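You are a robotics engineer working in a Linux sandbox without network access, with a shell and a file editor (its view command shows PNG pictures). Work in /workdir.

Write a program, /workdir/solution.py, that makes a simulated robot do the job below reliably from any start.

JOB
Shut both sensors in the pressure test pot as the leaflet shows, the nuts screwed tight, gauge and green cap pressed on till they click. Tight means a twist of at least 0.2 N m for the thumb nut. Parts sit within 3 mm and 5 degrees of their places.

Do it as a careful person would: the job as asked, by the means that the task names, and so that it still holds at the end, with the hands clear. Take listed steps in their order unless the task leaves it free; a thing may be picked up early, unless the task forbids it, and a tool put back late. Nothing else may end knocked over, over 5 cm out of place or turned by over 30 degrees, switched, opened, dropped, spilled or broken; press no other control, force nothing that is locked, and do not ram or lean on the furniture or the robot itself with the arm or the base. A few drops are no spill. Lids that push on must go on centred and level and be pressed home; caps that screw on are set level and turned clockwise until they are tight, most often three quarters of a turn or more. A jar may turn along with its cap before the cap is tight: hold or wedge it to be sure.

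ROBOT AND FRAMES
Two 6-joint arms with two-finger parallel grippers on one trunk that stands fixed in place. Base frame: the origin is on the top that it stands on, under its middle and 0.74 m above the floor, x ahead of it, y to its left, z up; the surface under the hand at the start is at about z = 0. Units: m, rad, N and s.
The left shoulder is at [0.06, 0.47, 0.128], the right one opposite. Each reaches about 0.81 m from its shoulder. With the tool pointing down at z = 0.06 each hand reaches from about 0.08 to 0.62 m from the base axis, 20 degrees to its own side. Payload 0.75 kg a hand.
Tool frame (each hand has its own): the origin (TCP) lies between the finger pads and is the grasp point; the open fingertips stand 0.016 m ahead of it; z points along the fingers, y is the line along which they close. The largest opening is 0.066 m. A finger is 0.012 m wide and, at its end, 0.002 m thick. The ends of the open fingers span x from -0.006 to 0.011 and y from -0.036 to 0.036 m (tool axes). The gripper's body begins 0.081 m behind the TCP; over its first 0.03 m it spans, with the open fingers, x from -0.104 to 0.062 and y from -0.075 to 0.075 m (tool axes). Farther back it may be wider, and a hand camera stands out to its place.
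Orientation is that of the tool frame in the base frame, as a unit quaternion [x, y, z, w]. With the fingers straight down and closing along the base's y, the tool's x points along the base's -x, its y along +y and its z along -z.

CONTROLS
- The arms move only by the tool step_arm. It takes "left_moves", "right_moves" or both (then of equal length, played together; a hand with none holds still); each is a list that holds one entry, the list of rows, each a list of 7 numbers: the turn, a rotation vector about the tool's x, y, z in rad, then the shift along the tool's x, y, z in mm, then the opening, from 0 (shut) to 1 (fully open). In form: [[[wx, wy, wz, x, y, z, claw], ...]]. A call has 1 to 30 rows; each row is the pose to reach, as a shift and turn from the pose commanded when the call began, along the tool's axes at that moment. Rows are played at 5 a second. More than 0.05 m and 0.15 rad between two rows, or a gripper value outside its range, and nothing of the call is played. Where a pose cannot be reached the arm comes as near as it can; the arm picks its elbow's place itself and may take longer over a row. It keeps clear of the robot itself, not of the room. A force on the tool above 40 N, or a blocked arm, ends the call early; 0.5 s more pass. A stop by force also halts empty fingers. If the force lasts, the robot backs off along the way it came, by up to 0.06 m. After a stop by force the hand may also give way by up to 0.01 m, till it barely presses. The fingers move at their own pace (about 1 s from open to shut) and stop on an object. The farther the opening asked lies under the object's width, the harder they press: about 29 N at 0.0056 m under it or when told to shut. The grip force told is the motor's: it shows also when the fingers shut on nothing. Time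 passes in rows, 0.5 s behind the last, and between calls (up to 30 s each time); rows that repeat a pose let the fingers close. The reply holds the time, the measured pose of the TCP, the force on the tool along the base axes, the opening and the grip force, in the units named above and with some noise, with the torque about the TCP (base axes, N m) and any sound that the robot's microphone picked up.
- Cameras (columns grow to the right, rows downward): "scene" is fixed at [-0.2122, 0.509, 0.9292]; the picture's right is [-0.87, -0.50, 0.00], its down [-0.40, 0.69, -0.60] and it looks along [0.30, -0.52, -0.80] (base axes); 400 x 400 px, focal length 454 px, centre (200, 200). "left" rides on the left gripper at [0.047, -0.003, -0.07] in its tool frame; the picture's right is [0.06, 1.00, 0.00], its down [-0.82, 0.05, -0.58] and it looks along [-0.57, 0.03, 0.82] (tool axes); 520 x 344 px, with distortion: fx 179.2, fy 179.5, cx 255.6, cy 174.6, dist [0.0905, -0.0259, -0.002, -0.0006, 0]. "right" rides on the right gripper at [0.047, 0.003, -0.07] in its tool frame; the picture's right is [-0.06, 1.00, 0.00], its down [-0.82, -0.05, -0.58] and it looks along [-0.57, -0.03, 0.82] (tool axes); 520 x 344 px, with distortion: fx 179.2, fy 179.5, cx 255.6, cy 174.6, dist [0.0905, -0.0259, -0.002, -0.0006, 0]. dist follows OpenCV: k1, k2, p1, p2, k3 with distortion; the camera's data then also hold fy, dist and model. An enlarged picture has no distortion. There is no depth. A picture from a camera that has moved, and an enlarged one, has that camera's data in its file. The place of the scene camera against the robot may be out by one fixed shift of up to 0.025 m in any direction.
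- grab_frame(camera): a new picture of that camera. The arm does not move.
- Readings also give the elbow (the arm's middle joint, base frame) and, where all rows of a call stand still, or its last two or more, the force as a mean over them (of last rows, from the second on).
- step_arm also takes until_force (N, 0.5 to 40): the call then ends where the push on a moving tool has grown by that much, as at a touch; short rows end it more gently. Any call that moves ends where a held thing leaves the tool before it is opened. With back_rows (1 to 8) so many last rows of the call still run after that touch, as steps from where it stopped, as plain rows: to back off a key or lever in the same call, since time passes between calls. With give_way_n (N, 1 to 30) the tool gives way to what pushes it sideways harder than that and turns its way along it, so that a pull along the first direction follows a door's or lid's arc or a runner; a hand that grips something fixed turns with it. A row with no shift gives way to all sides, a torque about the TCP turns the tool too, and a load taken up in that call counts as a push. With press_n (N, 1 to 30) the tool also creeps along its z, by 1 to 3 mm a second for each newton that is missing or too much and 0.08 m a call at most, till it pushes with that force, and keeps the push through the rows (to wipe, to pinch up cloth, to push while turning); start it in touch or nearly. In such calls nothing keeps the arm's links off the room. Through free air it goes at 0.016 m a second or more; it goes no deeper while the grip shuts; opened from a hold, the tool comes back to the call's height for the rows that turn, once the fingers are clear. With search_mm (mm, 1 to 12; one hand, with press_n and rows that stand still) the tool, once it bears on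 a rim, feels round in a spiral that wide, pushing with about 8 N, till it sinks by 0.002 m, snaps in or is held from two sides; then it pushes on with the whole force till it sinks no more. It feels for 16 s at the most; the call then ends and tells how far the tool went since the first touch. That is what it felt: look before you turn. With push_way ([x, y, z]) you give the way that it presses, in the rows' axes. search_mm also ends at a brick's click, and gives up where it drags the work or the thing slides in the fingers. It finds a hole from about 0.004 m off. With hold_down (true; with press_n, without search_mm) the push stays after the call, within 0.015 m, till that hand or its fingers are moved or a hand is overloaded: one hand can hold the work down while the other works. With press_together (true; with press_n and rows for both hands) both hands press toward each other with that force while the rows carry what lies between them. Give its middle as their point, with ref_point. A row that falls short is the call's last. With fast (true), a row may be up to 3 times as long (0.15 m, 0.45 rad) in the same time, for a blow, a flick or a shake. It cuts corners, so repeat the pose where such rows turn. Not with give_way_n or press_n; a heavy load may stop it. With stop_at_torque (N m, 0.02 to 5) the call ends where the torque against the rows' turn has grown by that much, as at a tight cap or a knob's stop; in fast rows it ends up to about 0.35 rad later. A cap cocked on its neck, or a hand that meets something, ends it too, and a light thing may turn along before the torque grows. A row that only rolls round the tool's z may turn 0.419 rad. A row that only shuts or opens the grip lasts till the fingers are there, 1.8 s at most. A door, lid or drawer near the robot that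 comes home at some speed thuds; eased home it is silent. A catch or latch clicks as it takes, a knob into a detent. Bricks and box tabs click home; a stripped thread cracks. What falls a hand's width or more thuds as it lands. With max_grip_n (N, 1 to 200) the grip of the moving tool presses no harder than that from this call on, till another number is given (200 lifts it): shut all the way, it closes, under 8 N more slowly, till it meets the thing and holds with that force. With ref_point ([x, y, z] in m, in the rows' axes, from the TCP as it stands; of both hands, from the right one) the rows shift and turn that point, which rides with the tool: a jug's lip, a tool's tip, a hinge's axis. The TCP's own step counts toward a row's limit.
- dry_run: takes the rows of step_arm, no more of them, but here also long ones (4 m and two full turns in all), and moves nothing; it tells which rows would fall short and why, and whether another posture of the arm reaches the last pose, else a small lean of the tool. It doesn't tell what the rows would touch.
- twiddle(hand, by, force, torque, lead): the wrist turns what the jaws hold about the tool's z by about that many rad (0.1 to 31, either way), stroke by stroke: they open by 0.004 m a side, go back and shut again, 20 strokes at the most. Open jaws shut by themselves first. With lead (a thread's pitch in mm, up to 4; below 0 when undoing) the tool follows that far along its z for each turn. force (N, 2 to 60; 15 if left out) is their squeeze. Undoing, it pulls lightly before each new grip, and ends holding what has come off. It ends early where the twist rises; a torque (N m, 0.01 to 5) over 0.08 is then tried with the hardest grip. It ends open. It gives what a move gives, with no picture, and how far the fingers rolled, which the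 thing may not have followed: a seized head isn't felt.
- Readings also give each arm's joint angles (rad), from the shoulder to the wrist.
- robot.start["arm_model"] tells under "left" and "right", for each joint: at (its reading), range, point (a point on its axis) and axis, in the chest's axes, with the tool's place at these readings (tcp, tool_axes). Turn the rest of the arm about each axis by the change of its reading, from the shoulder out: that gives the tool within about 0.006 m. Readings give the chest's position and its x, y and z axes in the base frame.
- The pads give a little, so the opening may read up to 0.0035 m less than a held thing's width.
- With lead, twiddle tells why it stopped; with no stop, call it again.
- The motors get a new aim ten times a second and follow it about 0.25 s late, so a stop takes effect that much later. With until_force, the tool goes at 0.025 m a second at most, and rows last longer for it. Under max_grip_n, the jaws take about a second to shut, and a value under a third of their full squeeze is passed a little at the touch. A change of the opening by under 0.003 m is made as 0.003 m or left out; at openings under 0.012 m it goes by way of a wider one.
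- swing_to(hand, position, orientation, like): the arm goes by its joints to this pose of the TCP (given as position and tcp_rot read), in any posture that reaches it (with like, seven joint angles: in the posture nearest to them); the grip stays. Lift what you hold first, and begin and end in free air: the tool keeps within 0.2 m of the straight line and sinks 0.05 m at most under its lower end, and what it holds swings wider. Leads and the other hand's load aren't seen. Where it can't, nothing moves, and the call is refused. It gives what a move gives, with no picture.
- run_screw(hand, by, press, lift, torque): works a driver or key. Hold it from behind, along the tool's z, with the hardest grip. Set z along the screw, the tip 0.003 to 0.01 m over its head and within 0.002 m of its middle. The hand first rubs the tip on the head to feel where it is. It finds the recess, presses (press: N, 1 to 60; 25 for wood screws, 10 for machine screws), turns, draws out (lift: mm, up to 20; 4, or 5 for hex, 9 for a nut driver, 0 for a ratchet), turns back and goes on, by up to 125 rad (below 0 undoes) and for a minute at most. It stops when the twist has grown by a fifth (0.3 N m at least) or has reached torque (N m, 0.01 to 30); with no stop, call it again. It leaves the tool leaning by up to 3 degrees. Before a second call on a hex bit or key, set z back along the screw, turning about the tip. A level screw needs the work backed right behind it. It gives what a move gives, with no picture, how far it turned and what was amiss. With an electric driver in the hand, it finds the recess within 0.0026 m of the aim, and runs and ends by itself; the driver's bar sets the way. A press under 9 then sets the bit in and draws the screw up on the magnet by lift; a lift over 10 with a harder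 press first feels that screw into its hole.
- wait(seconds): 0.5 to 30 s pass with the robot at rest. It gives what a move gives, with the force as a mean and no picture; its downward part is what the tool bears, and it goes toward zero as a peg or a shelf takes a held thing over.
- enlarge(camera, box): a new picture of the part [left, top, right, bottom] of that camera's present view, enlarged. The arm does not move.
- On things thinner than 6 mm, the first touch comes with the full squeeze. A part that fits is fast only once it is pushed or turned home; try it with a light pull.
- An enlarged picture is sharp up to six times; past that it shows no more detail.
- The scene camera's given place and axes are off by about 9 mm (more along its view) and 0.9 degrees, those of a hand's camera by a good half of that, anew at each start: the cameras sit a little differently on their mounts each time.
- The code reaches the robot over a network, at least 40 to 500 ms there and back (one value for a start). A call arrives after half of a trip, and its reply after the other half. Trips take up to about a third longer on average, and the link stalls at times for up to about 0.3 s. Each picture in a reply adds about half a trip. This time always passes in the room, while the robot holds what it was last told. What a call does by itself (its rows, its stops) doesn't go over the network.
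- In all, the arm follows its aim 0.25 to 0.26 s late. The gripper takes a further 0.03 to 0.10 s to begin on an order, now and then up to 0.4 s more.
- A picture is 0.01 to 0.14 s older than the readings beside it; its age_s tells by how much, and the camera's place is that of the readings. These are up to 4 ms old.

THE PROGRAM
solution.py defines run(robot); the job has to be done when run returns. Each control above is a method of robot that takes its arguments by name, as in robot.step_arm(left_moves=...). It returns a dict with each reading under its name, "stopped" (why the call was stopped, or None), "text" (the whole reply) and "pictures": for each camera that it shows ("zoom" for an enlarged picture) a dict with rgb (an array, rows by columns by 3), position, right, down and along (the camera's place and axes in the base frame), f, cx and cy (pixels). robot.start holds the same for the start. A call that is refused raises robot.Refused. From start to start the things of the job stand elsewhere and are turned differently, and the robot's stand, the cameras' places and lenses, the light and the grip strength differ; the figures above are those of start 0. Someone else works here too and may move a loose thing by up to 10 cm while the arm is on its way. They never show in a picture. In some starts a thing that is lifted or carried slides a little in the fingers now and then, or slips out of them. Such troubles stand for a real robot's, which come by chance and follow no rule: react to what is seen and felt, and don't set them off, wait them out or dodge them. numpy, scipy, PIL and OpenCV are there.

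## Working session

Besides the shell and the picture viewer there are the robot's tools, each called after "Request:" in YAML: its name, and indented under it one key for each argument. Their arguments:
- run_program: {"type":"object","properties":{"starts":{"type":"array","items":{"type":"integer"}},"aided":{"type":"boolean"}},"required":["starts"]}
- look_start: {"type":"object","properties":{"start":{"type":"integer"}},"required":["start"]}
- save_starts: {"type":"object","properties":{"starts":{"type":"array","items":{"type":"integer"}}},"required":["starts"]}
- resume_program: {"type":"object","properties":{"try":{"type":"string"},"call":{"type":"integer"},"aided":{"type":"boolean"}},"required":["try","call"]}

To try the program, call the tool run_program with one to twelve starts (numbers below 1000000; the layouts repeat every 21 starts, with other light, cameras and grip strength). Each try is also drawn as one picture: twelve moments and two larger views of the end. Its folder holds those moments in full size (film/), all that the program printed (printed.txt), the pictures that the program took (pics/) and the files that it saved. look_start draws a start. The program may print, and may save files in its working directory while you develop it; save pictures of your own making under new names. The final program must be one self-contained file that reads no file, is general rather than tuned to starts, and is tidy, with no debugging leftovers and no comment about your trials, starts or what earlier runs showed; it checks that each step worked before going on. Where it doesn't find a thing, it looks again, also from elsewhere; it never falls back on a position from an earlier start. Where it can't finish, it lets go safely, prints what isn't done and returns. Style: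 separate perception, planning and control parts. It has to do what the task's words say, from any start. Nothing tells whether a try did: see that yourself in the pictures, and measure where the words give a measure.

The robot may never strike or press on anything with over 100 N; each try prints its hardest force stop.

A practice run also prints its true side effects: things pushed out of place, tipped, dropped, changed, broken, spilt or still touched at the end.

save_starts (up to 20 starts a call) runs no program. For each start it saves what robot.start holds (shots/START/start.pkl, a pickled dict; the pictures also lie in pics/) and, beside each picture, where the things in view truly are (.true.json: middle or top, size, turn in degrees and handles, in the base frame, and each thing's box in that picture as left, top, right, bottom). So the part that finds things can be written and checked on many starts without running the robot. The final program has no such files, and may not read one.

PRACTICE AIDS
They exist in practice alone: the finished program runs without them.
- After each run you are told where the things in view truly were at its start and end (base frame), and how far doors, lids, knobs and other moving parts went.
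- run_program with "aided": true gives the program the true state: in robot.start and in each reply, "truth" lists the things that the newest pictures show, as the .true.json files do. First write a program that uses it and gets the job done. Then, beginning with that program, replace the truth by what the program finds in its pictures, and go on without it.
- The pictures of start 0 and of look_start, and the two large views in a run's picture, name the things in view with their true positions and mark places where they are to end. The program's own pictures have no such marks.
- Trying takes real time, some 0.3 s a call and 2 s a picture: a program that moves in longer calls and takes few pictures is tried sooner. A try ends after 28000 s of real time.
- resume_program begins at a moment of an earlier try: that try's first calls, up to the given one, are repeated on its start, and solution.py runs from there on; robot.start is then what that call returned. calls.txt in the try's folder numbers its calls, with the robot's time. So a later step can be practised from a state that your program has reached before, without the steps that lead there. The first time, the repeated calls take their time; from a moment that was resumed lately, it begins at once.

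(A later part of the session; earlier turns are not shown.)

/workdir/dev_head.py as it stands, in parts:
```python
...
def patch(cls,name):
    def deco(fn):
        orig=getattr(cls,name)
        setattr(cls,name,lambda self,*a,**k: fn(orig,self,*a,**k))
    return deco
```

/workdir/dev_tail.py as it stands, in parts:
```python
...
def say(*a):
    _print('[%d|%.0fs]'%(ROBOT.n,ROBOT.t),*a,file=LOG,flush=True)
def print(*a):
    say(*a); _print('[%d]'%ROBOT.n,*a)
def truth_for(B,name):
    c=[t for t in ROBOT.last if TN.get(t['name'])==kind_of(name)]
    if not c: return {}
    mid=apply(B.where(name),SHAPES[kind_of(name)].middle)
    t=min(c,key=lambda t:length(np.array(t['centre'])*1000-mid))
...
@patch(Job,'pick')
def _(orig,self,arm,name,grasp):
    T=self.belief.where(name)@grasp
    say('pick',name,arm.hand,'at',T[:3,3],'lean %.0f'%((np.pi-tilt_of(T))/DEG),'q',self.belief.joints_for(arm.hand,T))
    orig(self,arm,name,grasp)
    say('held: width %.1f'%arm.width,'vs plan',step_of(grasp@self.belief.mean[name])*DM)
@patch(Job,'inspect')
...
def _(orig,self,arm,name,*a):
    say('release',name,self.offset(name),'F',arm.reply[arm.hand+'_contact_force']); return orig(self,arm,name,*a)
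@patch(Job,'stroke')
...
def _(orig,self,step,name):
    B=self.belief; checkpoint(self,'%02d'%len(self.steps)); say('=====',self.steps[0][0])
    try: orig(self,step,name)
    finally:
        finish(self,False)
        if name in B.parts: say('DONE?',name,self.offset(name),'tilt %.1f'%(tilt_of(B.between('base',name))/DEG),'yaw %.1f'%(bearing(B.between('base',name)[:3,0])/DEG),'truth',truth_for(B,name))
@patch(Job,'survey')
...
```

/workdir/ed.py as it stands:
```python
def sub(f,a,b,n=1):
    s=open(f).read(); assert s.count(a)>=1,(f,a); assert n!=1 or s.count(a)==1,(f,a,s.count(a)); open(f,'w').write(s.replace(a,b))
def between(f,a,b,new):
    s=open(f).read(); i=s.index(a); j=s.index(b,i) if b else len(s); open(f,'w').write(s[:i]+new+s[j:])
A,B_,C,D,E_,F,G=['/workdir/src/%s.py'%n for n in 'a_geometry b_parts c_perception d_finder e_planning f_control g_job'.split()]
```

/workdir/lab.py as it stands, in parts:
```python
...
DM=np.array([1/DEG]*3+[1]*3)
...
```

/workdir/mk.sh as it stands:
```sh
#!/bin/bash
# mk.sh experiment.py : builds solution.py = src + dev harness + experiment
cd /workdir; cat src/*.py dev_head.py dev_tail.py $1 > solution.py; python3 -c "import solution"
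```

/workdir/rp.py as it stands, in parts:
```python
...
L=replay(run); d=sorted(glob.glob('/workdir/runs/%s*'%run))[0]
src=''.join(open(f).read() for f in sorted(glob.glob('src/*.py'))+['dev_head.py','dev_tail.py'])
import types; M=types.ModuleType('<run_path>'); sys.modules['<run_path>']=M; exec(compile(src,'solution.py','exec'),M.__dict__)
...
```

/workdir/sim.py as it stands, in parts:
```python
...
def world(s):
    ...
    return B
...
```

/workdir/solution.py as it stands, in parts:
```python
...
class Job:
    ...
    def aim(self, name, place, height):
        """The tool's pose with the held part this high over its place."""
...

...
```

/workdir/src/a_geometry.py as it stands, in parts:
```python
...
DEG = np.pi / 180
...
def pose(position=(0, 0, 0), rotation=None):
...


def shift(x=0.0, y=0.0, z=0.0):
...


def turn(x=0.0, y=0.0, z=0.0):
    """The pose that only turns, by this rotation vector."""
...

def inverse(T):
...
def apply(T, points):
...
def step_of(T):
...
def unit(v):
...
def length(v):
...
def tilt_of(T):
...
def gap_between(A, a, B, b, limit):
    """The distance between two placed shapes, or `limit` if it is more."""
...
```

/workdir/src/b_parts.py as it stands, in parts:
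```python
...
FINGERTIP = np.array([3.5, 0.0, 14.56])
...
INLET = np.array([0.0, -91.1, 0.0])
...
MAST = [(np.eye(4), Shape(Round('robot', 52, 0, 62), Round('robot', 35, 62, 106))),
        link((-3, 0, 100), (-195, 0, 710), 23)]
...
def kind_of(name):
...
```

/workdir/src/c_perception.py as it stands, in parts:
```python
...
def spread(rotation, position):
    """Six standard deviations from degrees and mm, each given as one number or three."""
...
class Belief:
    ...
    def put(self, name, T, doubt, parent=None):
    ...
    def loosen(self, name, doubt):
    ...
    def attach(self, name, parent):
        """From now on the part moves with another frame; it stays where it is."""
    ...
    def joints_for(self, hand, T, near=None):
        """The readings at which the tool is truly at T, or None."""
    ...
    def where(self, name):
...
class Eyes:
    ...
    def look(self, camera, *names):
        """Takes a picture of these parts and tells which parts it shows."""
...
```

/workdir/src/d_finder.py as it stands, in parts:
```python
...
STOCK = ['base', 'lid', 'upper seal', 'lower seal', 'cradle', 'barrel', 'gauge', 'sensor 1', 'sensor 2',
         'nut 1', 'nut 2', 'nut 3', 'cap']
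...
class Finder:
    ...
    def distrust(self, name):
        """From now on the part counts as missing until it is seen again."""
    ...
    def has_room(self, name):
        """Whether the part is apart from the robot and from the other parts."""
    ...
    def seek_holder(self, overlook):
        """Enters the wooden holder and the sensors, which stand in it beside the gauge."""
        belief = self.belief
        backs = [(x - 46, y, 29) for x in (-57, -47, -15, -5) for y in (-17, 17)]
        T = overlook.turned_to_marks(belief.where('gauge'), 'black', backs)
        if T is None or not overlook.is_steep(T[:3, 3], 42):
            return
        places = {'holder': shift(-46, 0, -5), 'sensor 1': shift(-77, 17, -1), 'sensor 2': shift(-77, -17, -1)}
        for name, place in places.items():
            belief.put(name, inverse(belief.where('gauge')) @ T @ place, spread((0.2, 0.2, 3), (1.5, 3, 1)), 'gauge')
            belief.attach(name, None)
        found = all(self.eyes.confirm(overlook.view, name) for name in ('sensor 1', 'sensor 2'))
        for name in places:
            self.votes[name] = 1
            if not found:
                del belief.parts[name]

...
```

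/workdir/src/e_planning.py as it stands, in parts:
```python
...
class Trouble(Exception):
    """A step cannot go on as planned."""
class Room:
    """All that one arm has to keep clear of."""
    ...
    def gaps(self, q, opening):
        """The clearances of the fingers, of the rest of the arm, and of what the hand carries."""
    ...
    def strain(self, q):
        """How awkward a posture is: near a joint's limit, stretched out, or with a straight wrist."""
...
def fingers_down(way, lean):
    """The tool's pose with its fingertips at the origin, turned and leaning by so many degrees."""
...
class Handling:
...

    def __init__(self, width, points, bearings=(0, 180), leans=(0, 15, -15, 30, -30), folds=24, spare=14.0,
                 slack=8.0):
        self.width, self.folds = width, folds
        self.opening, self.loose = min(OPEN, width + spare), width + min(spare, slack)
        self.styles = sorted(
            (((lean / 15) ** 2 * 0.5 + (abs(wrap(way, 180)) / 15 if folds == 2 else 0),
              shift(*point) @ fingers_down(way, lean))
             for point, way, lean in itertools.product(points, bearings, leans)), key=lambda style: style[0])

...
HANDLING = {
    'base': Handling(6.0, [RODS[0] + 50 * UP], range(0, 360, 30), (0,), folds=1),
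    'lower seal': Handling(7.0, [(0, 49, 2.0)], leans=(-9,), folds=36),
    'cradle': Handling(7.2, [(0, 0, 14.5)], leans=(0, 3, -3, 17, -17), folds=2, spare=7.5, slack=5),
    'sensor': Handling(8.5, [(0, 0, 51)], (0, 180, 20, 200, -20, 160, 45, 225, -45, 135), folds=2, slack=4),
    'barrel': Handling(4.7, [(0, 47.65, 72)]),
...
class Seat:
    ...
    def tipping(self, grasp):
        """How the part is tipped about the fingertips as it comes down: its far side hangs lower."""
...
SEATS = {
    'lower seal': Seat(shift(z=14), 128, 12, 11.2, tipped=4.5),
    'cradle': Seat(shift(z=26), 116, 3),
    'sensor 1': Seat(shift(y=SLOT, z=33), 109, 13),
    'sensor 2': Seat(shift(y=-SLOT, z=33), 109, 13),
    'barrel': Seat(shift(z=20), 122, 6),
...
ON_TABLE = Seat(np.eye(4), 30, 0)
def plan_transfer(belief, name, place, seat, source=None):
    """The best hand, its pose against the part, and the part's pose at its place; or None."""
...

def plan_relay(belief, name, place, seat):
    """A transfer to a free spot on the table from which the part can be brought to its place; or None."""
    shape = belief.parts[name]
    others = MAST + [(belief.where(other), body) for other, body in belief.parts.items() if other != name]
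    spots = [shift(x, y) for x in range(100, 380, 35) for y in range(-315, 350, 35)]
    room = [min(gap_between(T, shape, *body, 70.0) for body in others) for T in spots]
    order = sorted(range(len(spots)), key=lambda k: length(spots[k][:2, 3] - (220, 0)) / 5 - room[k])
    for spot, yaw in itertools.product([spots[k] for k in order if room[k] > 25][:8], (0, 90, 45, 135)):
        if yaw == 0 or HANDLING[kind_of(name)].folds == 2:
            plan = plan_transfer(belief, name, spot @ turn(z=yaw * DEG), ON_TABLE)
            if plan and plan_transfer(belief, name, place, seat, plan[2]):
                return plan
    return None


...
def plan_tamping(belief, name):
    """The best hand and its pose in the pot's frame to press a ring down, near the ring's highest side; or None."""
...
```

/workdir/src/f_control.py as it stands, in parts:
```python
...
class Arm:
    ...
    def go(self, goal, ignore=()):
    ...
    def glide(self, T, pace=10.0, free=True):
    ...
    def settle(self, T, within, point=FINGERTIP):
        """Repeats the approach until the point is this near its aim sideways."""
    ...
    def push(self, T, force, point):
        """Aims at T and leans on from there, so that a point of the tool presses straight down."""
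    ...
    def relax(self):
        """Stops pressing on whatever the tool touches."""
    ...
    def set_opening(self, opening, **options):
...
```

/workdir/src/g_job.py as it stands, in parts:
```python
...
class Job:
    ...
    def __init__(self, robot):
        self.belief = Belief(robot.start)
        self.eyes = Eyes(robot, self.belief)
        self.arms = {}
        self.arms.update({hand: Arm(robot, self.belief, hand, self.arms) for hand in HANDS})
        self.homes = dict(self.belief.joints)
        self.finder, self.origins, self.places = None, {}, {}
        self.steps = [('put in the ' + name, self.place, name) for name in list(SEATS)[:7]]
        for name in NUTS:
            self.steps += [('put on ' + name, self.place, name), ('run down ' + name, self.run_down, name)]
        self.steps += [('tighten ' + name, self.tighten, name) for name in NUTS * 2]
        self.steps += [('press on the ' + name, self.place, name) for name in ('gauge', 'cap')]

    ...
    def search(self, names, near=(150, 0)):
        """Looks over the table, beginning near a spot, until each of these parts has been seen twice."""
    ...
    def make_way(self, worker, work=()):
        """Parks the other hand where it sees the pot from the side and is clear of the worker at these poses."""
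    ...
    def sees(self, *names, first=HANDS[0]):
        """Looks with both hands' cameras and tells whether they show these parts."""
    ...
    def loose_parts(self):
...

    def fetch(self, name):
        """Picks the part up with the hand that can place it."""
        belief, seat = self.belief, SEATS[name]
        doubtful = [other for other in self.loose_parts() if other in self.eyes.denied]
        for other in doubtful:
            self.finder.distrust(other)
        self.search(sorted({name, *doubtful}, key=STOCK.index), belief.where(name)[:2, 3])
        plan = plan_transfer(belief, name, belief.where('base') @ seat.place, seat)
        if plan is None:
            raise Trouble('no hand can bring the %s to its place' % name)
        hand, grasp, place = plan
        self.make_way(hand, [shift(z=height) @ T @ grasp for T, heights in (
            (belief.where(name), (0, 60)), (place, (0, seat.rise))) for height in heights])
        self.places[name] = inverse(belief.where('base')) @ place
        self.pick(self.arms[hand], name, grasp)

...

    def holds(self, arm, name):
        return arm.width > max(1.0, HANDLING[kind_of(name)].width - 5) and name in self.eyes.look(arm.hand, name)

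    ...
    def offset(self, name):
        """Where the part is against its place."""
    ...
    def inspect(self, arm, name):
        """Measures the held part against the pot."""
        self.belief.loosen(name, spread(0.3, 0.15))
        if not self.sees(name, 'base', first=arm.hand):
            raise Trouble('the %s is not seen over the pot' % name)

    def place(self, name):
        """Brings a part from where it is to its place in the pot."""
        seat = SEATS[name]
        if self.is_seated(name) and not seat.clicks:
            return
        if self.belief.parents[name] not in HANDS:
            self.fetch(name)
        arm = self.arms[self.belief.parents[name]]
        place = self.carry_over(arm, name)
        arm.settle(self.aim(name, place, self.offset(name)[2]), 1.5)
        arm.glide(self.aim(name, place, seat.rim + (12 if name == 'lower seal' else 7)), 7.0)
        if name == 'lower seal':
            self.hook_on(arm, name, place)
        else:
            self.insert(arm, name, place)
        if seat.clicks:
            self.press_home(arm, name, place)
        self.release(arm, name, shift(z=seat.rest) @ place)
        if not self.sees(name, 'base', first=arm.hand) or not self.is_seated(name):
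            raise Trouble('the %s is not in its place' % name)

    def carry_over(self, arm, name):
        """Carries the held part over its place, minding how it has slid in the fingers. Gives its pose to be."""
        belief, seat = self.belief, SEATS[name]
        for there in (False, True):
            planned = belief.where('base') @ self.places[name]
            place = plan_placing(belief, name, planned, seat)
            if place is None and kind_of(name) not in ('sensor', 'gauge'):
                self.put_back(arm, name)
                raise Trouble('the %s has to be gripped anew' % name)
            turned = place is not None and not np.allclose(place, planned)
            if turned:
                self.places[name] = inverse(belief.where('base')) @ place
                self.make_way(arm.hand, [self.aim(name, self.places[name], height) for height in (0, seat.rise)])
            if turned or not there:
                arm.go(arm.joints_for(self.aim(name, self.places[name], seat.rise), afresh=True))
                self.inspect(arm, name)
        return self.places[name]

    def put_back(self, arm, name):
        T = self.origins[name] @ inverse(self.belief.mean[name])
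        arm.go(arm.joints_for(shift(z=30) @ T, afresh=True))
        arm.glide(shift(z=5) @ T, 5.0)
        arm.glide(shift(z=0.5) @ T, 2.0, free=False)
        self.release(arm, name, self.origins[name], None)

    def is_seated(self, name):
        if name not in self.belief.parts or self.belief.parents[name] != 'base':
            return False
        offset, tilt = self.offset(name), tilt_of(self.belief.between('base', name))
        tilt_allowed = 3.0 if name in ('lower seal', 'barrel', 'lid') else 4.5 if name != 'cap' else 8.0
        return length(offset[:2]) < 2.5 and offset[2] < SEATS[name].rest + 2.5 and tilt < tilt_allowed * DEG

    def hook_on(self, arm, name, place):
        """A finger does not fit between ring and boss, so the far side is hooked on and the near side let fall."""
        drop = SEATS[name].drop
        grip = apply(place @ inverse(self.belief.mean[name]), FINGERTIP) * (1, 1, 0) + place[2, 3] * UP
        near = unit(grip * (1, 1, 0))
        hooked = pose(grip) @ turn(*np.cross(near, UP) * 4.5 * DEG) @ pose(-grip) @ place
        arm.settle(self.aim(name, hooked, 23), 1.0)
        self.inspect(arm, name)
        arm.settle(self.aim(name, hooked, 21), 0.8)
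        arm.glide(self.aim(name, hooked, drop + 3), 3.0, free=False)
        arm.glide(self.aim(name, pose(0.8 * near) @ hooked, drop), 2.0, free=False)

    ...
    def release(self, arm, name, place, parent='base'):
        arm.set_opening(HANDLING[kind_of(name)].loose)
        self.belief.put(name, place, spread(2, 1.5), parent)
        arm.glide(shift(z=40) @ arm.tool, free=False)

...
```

```bash
cd /workdir && cat > t44.py <<'EOF'
from sim import *
B=world(12); name='nut 1'; h=HANDLING['nut']; P=B.where(name); print(B.chains['left'].shoulder,P[:3,3],B.chains['left'].limits.T)
room=Room(B,'left',ignore=(name,'right'))
for lean in (0,15,-15,30,-30,40,-40,50,-50):
    res=[]
    for a in range(0,360,15):
        T=shift(*P[:3,3])@turn(z=a*DEG)@shift(0,0,5)@fingers_down(0,lean); q=B.joints_for('left',T)
        if q is not None: g=room.gaps(q,h.opening); res.append((min(g[0],g[1]-3),a,g[:2],room.strain(q),q))
    print(lean,max(res,key=lambda r:r[0]))
EOF
python3 t44.py; cat shots/12/pics/*scene.true.json | head -c 0; ls shots/12/pics
```

```text
[ 59.8 470.1 128. ] [129. 369.   0.] [[-3.05 -1.82  0.03 -3.05 -1.83 -3.05]
 [ 3.05  1.22  3.11  3.05  2.2   3.05]]
0 (np.float64(-16.33927741709161), 300, array([ -5.93, -13.34]), 0.9670542098507368, array([ 0.97, -0.53,  2.82,  0.  ,  0.85, -0.07]))
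15 (np.float64(-0.9334252053146201), 300, array([4.5 , 2.07]), 0.05945038451085327, array([ 1.  , -0.26,  2.67, -0.02,  1.  , -0.04]))
-15 (np.float64(-21.48889508405449), 150, array([-13.04, -18.49]), 1.706577929371682, array([ 0.84, -0.31,  2.7 ,  0.09,  1.  , -2.89]))
30 (np.float64(0.26884226096551345), 285, array([0.27, 9.56]), 0.0, array([ 1.13, -0.03,  2.53, -0.1 ,  1.16, -0.12]))
-30 (np.float64(4.63359251835117), 120, array([ 4.63, 13.11]), inf, array([ 1.01, -0.05,  2.54, -0.02,  1.18,  3.11]))
40 (np.float64(1.3490107169205743), 285, array([1.35, 5.84]), 0.0, array([ 1.15,  0.12,  2.44, -0.11,  1.27, -0.09]))
-40 (np.float64(3.6073931961933443), 135, array([ 3.61, 20.76]), inf, array([ 0.87,  0.1 ,  2.45,  0.06,  1.29, -3.09]))
50 (np.float64(-11.951088238360278), 345, array([-5.32, -8.95]), 0.0, array([0.56, 0.24, 2.41, 0.23, 1.35, 0.14]))
-50 (np.float64(2.43603834781576), 135, array([ 2.44, 16.15]), inf, array([ 0.86,  0.25,  2.36,  0.06,  1.4 , -3.1 ]))
000_left.json
000_left.png
000_left.true.json
000_right.json
000_right.png
000_right.true.json
000_scene.json
000_scene.png
000_scene.true.json
```

```bash
cd /workdir && python3 - <<'EOF'
from ed import *
sub(E_,"leans=(0, 15, -15, 30, -30), folds=24, spare=14.0,\n                 slack=8.0):","leans=(0, 15, -15, 22, -22, 30, -30, 38, -38), folds=24,\n                 spare=14.0, slack=8.0):")
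sub(E_,"def plan_relay(belief, name, place, seat):","def plan_relay(belief, name, place, seat):")
sub(G,"""        self.steps = [('put in the ' + name, self.place, name) for name in list(SEATS)[:7]]
""","""        self.steps = [('make room round the base', self.make_room, 'base')]
        self.steps += [('put in the ' + name, self.place, name) for name in list(SEATS)[:7]]
""")
between(G,"    def fetch(self, name):","    def holds(",'''    def refind(self, name):
        """Makes sure of this part, and of the loose parts that pictures have denied."""
        doubtful = [other for other in self.loose_parts() if other in self.eyes.denied]
        for other in doubtful:
            self.finder.distrust(other)
        self.search(sorted({name, *doubtful}, key=STOCK.index), self.belief.where(name)[:2, 3])

    def make_room(self, name):
        """Draws the empty base by a rod away from the robot's mast, if no hand would fit in at the inlet."""
        belief = self.belief
        self.refind(name)
        T = belief.where(name)
        short = min(35.0, 126 - length(apply(T, INLET)[:2]))
        place = pose(short * unit(T[:3, 3] * (1, 1, 0))) @ T
        plan = plan_transfer(belief, name, place, ON_TABLE) if short > 8 and has_room(belief, name, place, 10) else None
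        if plan is None:
            return
        arm = self.grip(name, plan, ON_TABLE)
        drawn = place @ inverse(T)
        arm.glide(drawn @ arm.tool, 2.0, free=False)
        arm.relax()
        self.release(arm, name, drawn @ self.origins[name], None)
        if not self.sees(name, first=arm.hand):
            raise Trouble('the %s is not where it was drawn' % name)

    def fetch(self, name):
        """Picks the part up with the hand that can place it; if none can, it is first set down where one can."""
        belief, seat = self.belief, SEATS[name]
        self.refind(name)
        plan = plan_transfer(belief, name, belief.where('base') @ seat.place, seat)
        if plan is None:
            relay = plan_relay(belief, name, belief.where('base') @ seat.place, seat) if name != 'gauge' else None
            if relay is not None:
                self.set_down(self.pick(name, relay, ON_TABLE), name, relay[2])
                plan = plan_transfer(belief, name, belief.where('base') @ seat.place, seat)
        if plan is None:
            raise Trouble('no hand can bring the %s to its place' % name)
        self.places[name] = inverse(belief.where('base')) @ plan[2]
        self.pick(name, plan, seat)

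    def grip(self, name, plan, seat):
        """Shuts the fingers on a part as planned, and gives the arm that holds it."""
        belief, handling, (hand, grasp, place) = self.belief, HANDLING[kind_of(name)], plan
        arm = self.arms[hand]
        self.make_way(hand, [shift(z=height) @ T @ grasp for T, heights in (
            (belief.where(name), (0, 60)), (place, (0, seat.rise))) for height in heights])
        arm.go(arm.joints_for(shift(z=handling.headroom) @ belief.where(name) @ grasp, afresh=True))
        arm.set_opening(handling.opening)
        for height in (26, 0):
            if name not in self.eyes.look(hand, name):
                raise Trouble('the %s is not where it was' % name)
            T = shift(z=height) @ belief.where(name) @ grasp
            arm.glide(shift(z=8) @ T)
            arm.settle(T, 1.0 if height == 0 else 3.0)
        arm.set_opening(0.0, max_grip_n=200)
        if not -4.5 < arm.width - handling.width < 2.5:
            raise Trouble('the fingers missed the %s' % name)
        self.origins[name] = belief.where(name)
        belief.attach(name, hand)
        aside = apply(belief.mean[name] @ grasp, FINGERTIP)[1]
        belief.mean[name] = shift(y=-aside) @ belief.mean[name]
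        belief.loosen(name, spread(2, 0.7))
        return arm

    def pick(self, name, plan, seat):
        arm = self.grip(name, plan, seat)
        arm.glide(shift(z=32) @ arm.tool)
        if not self.holds(arm, name):
            raise Trouble('the %s is not in the hand' % name)
        return arm

''')
sub(G,"                self.put_back(arm, name)\n                raise","                self.set_down(arm, name, self.origins[name])\n                raise")
sub(G,"                    self.put_back(arm, name)\n","                    self.set_down(arm, name, self.origins[name])\n")
between(G,"    def put_back(","    def is_seated(",'''    def set_down(self, arm, name, place):
        """Sets the held part down outside the pot."""
        arm.go(arm.joints_for(shift(z=30) @ place @ inverse(self.belief.mean[name]), afresh=True))
        if not self.holds(arm, name):
            raise Trouble('the %s is not in the hand' % name)
        T = place @ inverse(self.belief.mean[name])
        arm.glide(shift(z=12) @ T, 5.0)
        arm.settle(shift(z=5) @ T, 2.0)
        arm.glide(T, 2.0, free=False)
        self.release(arm, name, place, None)
        self.eyes.look(arm.hand, name)

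''')
sub(G,"""        self.belief.put(name, place, spread(2, 1.5), parent)
        arm.glide(shift(z=40) @ arm.tool, free=False)""","""        self.belief.put(name, place, spread(2, 1.5) if parent else spread((0.2, 0.2, 3), (3, 3, 0.4)), parent)
        arm.glide(shift(z=HANDLING[kind_of(name)].headroom - 15) @ arm.tool, free=False)""")
sub(E_,"spare=14.0, slack=8.0):\n        self.width, self.folds = width, folds","spare=14.0, slack=8.0, headroom=55.0):\n        self.width, self.folds, self.headroom = width, folds, headroom")
sub(E_,"range(0, 360, 30), (0,), folds=1),","range(0, 360, 30), (0,), folds=1, headroom=110),")
sub(E_,"def plan_relay(",'''def has_room(belief, name, T, margin):
    """Whether the part at T would be this far from the mast and from the other parts."""
    others = MAST + [(belief.where(other), shape) for other, shape in belief.parts.items() if other != name]
    return all(gap_between(T, belief.parts[name], *body, margin) >= margin for body in others)


def plan_relay(''')
between(E_,"    shape = belief.parts[name]\n    others = MAST","        if yaw == 0",'''    spots = sorted((shift(x, y) for x in range(100, 380, 35) for y in range(-315, 350, 35)),
                   key=lambda spot: length(spot[:2, 3] - (220, 0)))
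    free = [spot for margin in (60, 25) for spot in [spot for spot in spots if has_room(belief, name, spot, margin)][:6]]
    for spot, yaw in itertools.product(free, (0, 90, 45, 135)):
''')
between(G,"        if not self.sees(name, 'base', first=arm.hand) or not self.is_seated(name):","    def carry_over",'''        if not self.sees(name, 'base', first=arm.hand):
            raise Trouble('the %s is not seen in its place' % name)
        if self.is_lodged(name):
            self.tamp(name)
        if not self.is_seated(name):
            raise Trouble('the %s is not in its place' % name)

''')
sub(G,"""        if self.is_seated(name) and not seat.clicks:
""","""        if self.is_lodged(name):
            self.tamp(name)
        if self.is_seated(name) and not seat.clicks:
""")
between(G,"    def hook_on(","        arm.settle(self.aim(name, hooked, 23)",'''    def is_lodged(self, name):
        """Whether a seal sits askew on its seat."""
        return ('seal' in name and name in self.belief.parts and self.belief.parents[name] == 'base'
                and not self.is_seated(name) and length(self.offset(name)[:2]) < 4.5 and self.offset(name)[2] < 10.5)

    def tamp(self, name):
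        """Presses a lodged seal down with the shut fingertips."""
        belief, seat = self.belief, SEATS[name]
        plan = plan_tamping(belief, name)
        if plan is None:
            raise Trouble('no hand can press the %s down' % name)
        arm, spot = self.arms[plan[0]], plan[1]
        self.make_way(arm.hand, [belief.where('base') @ shift(z=height) @ spot for height in (0, seat.rise)])
        arm.go(arm.joints_for(belief.where('base') @ shift(z=seat.rise) @ spot, afresh=True))
        arm.set_opening(0.0, max_grip_n=15)
        self.sees('base', first=arm.hand)
        arm.glide(belief.where('base') @ shift(z=28) @ spot, 7.0)
        self.sees('base', first=arm.hand)
        arm.settle(belief.where('base') @ shift(z=20) @ spot, 0.8)
        arm.glide(belief.where('base') @ spot, 2.5, free=False)
        arm.push(belief.where('base') @ spot, 6, FINGERTIP)
        arm.relax()
        arm.glide(shift(z=40) @ arm.tool, free=False)
        belief.put(name, seat.place, spread(2, 1.5), 'base')
        self.sees(name, 'base', first=arm.hand)

    def hook_on(self, arm, name, place):
        """A finger does not fit between ring and boss, so the far side is hooked on and the near side let fall."""
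        drop, grasp = SEATS[name].drop, inverse(self.belief.mean[name])
        near = unit(apply(place @ grasp, FINGERTIP) * (1, 1, 0))
        hooked = place @ SEATS[name].tipping(grasp)
''')
sub('dev_tail.py',"""def _(orig,self,arm,name,grasp):
    T=self.belief.where(name)@grasp
    say('pick',name,arm.hand,'at',T[:3,3],'lean %.0f'%((np.pi-tilt_of(T))/DEG),'q',self.belief.joints_for(arm.hand,T))
    orig(self,arm,name,grasp)
    say('held: width %.1f'%arm.width,'vs plan',step_of(grasp@self.belief.mean[name])*DM)""","""def _(orig,self,name,plan,seat):
    hand,grasp,place=plan; T=self.belief.where(name)@grasp
    say('pick',name,hand,'at',T[:3,3],'lean %.0f'%((np.pi-tilt_of(T))/DEG),'to',place[:3,3])
    arm=orig(self,name,plan,seat)
    say('held: width %.1f'%arm.width,'vs plan',step_of(grasp@self.belief.mean[name])*DM); return arm
@patch(Job,'tamp')
def _(orig,self,name):
    print('tamp',name,self.offset(name),'%.1f'%(tilt_of(self.belief.between('base',name))/DEG)); orig(self,name); say('tamped',self.offset(name))""")
sub('dev_tail.py',"say('release',name,self.offset(name),","say('release',name,name!='base' and self.offset(name),")
sub('dev_tail.py',"        if name in B.parts: say(","        if name=='base': say('DONE? base',B.where(name)[:3,3],truth_for(B,name))\n        elif name in B.parts: say(")
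EOF
grep -n "def has_room" src/*.py; python3 sim.py 12 15 | sed 's/ se1.*upl/ upl/'
```

```text
src/d_finder.py:212:    def has_room(self, name):
src/e_planning.py:227:def has_room(belief, name, T, margin):
12 lol:r/10/0.0+5.4 cre:r/3/1.1+4.8 upl:r/0/0.4+0.0 lid:l/0/0.0+0.1 nu1:l/22/3.3+0.0 [3.9] nu2:l/30/0.0+0.0 [5.4] nu3:l/0/0.0+0.0 [5.4] gae:l/15/0.0+0.0 cap:l/30/0.0+1.0
15 drag 35 left lol:l/10/0.0+5.4 cradle:NONE/relay ('left', array([100., 175.]))/0.5s upl:l/0/0.4+0.0 lid:r/15/0.0+0.0 nu1:r/15/0.1+0.1 [4.8] nu2:r/22/0.0+0.0 [5.4] nu3:r/0/0.0+0.0 [5.4] gae:r/15/0.0+0.0 cap:r/20/0.3+3.5
```

```bash
cd /workdir && python3 - <<'EOF'
from ed import *
sub(G,"""        drawn = place @ inverse(T)
""","""        belief.attach(name, None)
        drawn = place @ inverse(T)
""")
sub(G,"""        belief.put(name, seat.place, spread(2, 1.5), 'base')
        self.sees(name, 'base', first=arm.hand)
""","""        belief.put(name, seat.place, spread(2, 1.5), 'base')
        if not self.sees(name, 'base', first=arm.hand):
            raise Trouble('the %s is not seen in its place' % name)
""")
EOF
echo 'def run(robot): full(begin(robot))' > x.py; ./mk.sh x.py
```

```text
(no output)
```

Request:
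run_program:
  starts: [15,5,12,3]
  aided: true

```text
start 15: the program ran to its end; ended at 181 s after 90 calls; force stops 0; side effects: tp cradle is still touched; picture: runs/044_start15/film.png
truly, at the start (base frame, m): test pot base middle [0.161, 0.018, 0.065], turned -93.0 degrees; lower seal middle [0.058, 0.204, 0.012], turned -81.0 degrees; sensor cradle middle [0.043, 0.329, 0.01], turned -68.0 degrees; finished sensor middle [0.077, -0.162, 0.038], turned -58.0 degrees; finished sensor middle [0.106, -0.145, 0.038], turned -58.0 degrees; clear barrel middle [0.213, 0.346, 0.045], turned -81.0 degrees; upper seal middle [0.252, 0.181, 0.004], turned -104.0 degrees; pot lid middle [0.296, -0.19, 0.018], turned -92.0 degrees; thumb nut middle [0.024, -0.308, 0.008], turned -82.0 degrees; thumb nut middle [0.124, -0.322, 0.008], turned -60.0 degrees; thumb nut middle [0.237, -0.362, 0.008], turned -60.0 degrees; pressure gauge middle [0.131, -0.218, 0.027], turned -58.0 degrees; inlet cap middle [0.068, -0.322, 0.007], turned -92.0 degrees; safety goggles middle [0.6, 0.54, 0.037], turned -76.0 degrees; sensor holder middle [0.107, -0.179, 0.008], turned -58.0 degrees
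truly, at the end (base frame, m): test pot base middle [0.187, 0.02, 0.065], turned -93.0 degrees; lower seal middle [0.202, 0.019, 0.017], turned -80.0 degrees; sensor cradle middle [0.101, 0.175, 0.067], turned -1.0 degrees; finished sensor middle [0.077, -0.162, 0.038], turned -58.0 degrees; finished sensor middle [0.106, -0.145, 0.038], turned -58.0 degrees; clear barrel middle [0.213, 0.346, 0.045], turned -81.0 degrees; upper seal middle [0.252, 0.181, 0.004], turned -104.0 degrees; pot lid middle [0.296, -0.19, 0.018], turned -92.0 degrees; thumb nut middle [0.024, -0.308, 0.008], turned -82.0 degrees; thumb nut middle [0.124, -0.322, 0.008], turned -60.0 degrees; thumb nut middle [0.237, -0.362, 0.008], turned -60.0 degrees; pressure gauge middle [0.131, -0.218, 0.027], turned -58.0 degrees; inlet cap middle [0.068, -0.322, 0.007], turned -92.0 degrees; seal rest middle [0.058, 0.204, 0.005], turned -81.0 degrees; sensor holder middle [0.107, -0.179, 0.008], turned -58.0 degrees; leaflet middle [0.523, -0.014, 0.133], turned -101.0 degrees
[85] Trouble: the left hand meets something
[90]  line 2237, in _
    try: orig(self,step,name)
         ~~~~^^^^^^^^^^^^^^^^
  File "solution.py", line 1700, in attempt
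    return step(name)
  File "solution.py", line 1875, in place
    place = self.carry_over(arm, name)
  File "solution.py", line 1896, in carry_over
    planned = belief.where('base') @ self.places[name]
                                     ~~~~~~~~~~~^^^^^^
KeyError: 'cradle'

start 5: the program ran to its end; ended at 722 s after 361 calls; force stops 0; side effects: none; picture: runs/044_start5/film.png
truly, at the start (base frame, m): test pot base middle [0.235, -0.002, 0.065], turned -103.0 degrees; lower seal middle [0.047, 0.129, 0.012], turned -74.0 degrees; sensor cradle middle [0.009, 0.274, 0.01], turned -74.0 degrees; finished sensor middle [0.012, -0.171, 0.038], turned -106.0 degrees; finished sensor middle [0.045, -0.18, 0.038], turned -106.0 degrees; clear barrel middle [0.18, 0.338, 0.045], turned -111.0 degrees; upper seal middle [0.204, 0.187, 0.004], turned -107.0 degrees; pot lid middle [0.227, -0.201, 0.018], turned -87.0 degrees; thumb nut middle [0.127, -0.361, 0.008], turned -87.0 degrees; thumb nut middle [0.339, -0.336, 0.008], turned -120.0 degrees; thumb nut middle [0.182, -0.36, 0.008], turned -123.0 degrees; pressure gauge middle [0.008, -0.248, 0.027], turned -106.0 degrees; inlet cap middle [0.107, -0.324, 0.007], turned -92.0 degrees; leaflet middle [0.479, 0.118, 0.133], turned -88.0 degrees; box of wood screws middle [0.64, -0.55, 0.026], turned -98.0 degrees; seal rest middle [0.047, 0.129, 0.005], turned -74.0 degrees
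truly, at the end (base frame, m): test pot base middle [0.236, -0.003, 0.065], turned -103.0 degrees; lower seal middle [0.25, -0.006, 0.017], turned -63.0 degrees; sensor cradle middle [0.25, -0.007, 0.036], turned -104.0 degrees; finished sensor middle [0.24, -0.005, 0.067], turned -104.0 degrees; finished sensor middle [0.26, -0.009, 0.067], turned -104.0 degrees; clear barrel middle [0.251, -0.006, 0.065], turned -113.0 degrees; upper seal middle [0.25, -0.006, 0.109], turned -152.0 degrees; pot lid middle [0.25, -0.006, 0.126], turned -104.0 degrees; thumb nut middle [0.053, -0.362, 0.008], turned -106.0 degrees; thumb nut middle [0.311, -0.021, 0.129], turned -155.0 degrees; thumb nut middle [0.182, -0.36, 0.008], turned -123.0 degrees; pressure gauge middle [0.008, -0.248, 0.027], turned -106.0 degrees; inlet cap middle [0.107, -0.324, 0.007], turned -92.0 degrees; leaflet middle [0.479, 0.118, 0.133], turned -88.0 degrees; box of wood screws middle [0.64, -0.55, 0.026], turned -98.0 degrees; seal rest middle [0.047, 0.129, 0.005], turned -74.0 degrees
[294] Trouble: the right hand meets something
[337] Trouble: the nut 2 is not where it was
[344] Trouble: no hand can bring the nut 2 to its place
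[350] Trouble: no hand can bring the nut 2 to its place
[356] Trouble: no hand can bring the nut 2 to its place
[356] Giving up: no hand can bring the nut 2 to its place
[361] Not done: 12 steps from put on nut 2

start 12: the program ran to its end; ended at 1026 s after 606 calls; force stops 0; side effects: none; picture: runs/044_start12/film.png
truly, at the start (base frame, m): test pot base middle [0.169, -0.006, 0.065], turned 84.0 degrees; lower seal middle [0.27, -0.204, 0.012], turned 95.0 degrees; sensor cradle middle [0.23, -0.368, 0.01], turned 98.0 degrees; finished sensor middle [0.284, 0.172, 0.038], turned 101.0 degrees; finished sensor middle [0.251, 0.165, 0.038], turned 101.0 degrees; clear barrel middle [0.089, -0.306, 0.045], turned 68.0 degrees; upper seal middle [0.063, -0.183, 0.004], turned 100.0 degrees; pot lid middle [0.099, 0.208, 0.018], turned 103.0 degrees; thumb nut middle [0.129, 0.369, 0.008], turned 74.0 degrees; thumb nut middle [0.082, 0.338, 0.008], turned 100.0 degrees; thumb nut middle [-0.029, 0.258, 0.008], turned 109.0 degrees; pressure gauge middle [0.252, 0.243, 0.027], turned 101.0 degrees; inlet cap middle [0.246, 0.345, 0.007], turned 80.0 degrees; seal rest middle [0.27, -0.204, 0.005], turned 95.0 degrees; sensor holder middle [0.261, 0.198, 0.008], turned 101.0 degrees
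truly, at the end (base frame, m): test pot base middle [0.162, -0.002, 0.065], turned 75.0 degrees; lower seal middle [0.147, 0.002, 0.017], turned 99.0 degrees; sensor cradle middle [0.147, 0.002, 0.036], turned -105.0 degrees; finished sensor middle [0.158, 0.0, 0.067], turned 75.0 degrees; clear barrel middle [0.147, 0.002, 0.065], turned 101.0 degrees; pot lid middle [0.147, 0.001, 0.126], turned 75.0 degrees; thumb nut middle [0.129, 0.369, 0.008], turned 74.0 degrees; thumb nut middle [0.164, -0.058, 0.129], turned -126.0 degrees; thumb nut middle [0.087, 0.018, 0.129], turned 109.0 degrees; pressure gauge middle [0.252, 0.243, 0.027], turned 101.0 degrees; inlet cap middle [0.246, 0.345, 0.007], turned 80.0 degrees; seal rest middle [0.271, -0.203, 0.005], turned 97.0 degrees; sensor holder middle [0.261, 0.198, 0.008], turned 101.0 degrees
[49] tamp lower seal [-2.55 -0.52 -3.81] 1.9
[320] Trouble: the lid does not go in
[559] Trouble: the left hand cannot reach
[574] Trouble: the left hand cannot reach
[589] Trouble: the left hand cannot reach
[601] Trouble: the left hand cannot reach
[601] Giving up: the left hand cannot reach
[606] Not done: 10 steps from put on nut 3

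start 3: the program ran to its end; ended at 1262 s after 692 calls; force stops 0; side effects: none; picture: runs/044_start3/film.png
truly, at the start (base frame, m): test pot base middle [0.186, -0.009, 0.065], turned -88.0 degrees; lower seal middle [0.055, 0.149, 0.012], turned -97.0 degrees; sensor cradle middle [0.045, 0.322, 0.01], turned -110.0 degrees; finished sensor middle [0.049, -0.171, 0.038], turned -103.0 degrees; finished sensor middle [0.083, -0.179, 0.038], turned -103.0 degrees; clear barrel middle [0.221, 0.368, 0.045], turned -116.0 degrees; upper seal middle [0.286, 0.189, 0.004], turned -112.0 degrees; pot lid middle [0.209, -0.203, 0.018], turned -80.0 degrees; thumb nut middle [0.135, -0.343, 0.008], turned -100.0 degrees; thumb nut middle [0.186, -0.368, 0.008], turned -99.0 degrees; thumb nut middle [0.288, -0.345, 0.008], turned -81.0 degrees; pressure gauge middle [0.049, -0.249, 0.027], turned -103.0 degrees; safety goggles middle [0.6, 0.54, 0.037], turned -76.0 degrees; sensor holder middle [0.059, -0.204, 0.008], turned -103.0 degrees; leaflet middle [0.531, -0.084, 0.133], turned -83.0 degrees
truly, at the end (base frame, m): test pot base middle [0.194, -0.016, 0.065], turned -88.0 degrees; lower seal middle [0.209, -0.016, 0.017], turned -104.0 degrees; sensor cradle middle [0.209, -0.016, 0.036], turned 92.0 degrees; finished sensor middle [0.199, -0.017, 0.067], turned -88.0 degrees; finished sensor middle [0.219, -0.016, 0.067], turned -88.0 degrees; clear barrel middle [0.21, -0.016, 0.065], turned -114.0 degrees; upper seal middle [0.209, -0.016, 0.109], turned -144.0 degrees; pot lid middle [0.21, -0.015, 0.125], turned -88.0 degrees; thumb nut middle [0.18, -0.07, 0.128], turned -164.0 degrees; thumb nut middle [0.176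, 0.037, 0.128], turned 162.0 degrees; thumb nut middle [0.271, -0.014, 0.128], turned -140.0 degrees; pressure gauge middle [0.21, -0.015, 0.153], turned -109.0 degrees; inlet cap middle [0.118, -0.019, 0.031], turned -19.0 degrees; safety goggles middle [0.6, 0.54, 0.037], turned -76.0 degrees; sensor holder middle [0.059, -0.205, 0.008], turned -103.0 degrees; leaflet middle [0.531, -0.084, 0.133], turned -83.0 degrees
[692] The pot is shut.
```

```bash
cd /workdir && ls && wc -l src/*.py
```

```text
calls.py
dev.py
dev_head.py
dev_tail.py
e10.py
e11.py
e6.py
e7.py
e8.py
e9.py
ed.py
kin_005_start0.pkl
kin_005_start1.pkl
lab.py
m.sh
mk.sh
mont.py
moved.py
old
pics
rp.py
runs
shots
sim.py
solution.py
src
start0
t1.py
t10.py
t11.py
t12.py
t13.py
t14.py
t15.py
t16.py
t17.py
t18.py
t19.py
t2.py
t20.py
t21.py
t22.py
t23.py
t24.py
t3.py
t30.py
t31.py
t32.py
t33.py
t34.py
t4.py
t40.py
t41.py
t42.py
t43.py
t44.py
t5.py
t6.py
t7.py
t8.py
t9.py
v
x.py
xlib.py
   310 src/a_geometry.py
    97 src/b_parts.py
   504 src/c_perception.py
   270 src/d_finder.py
   271 src/e_planning.py
   213 src/f_control.py
   466 src/g_job.py
  2131 total
```

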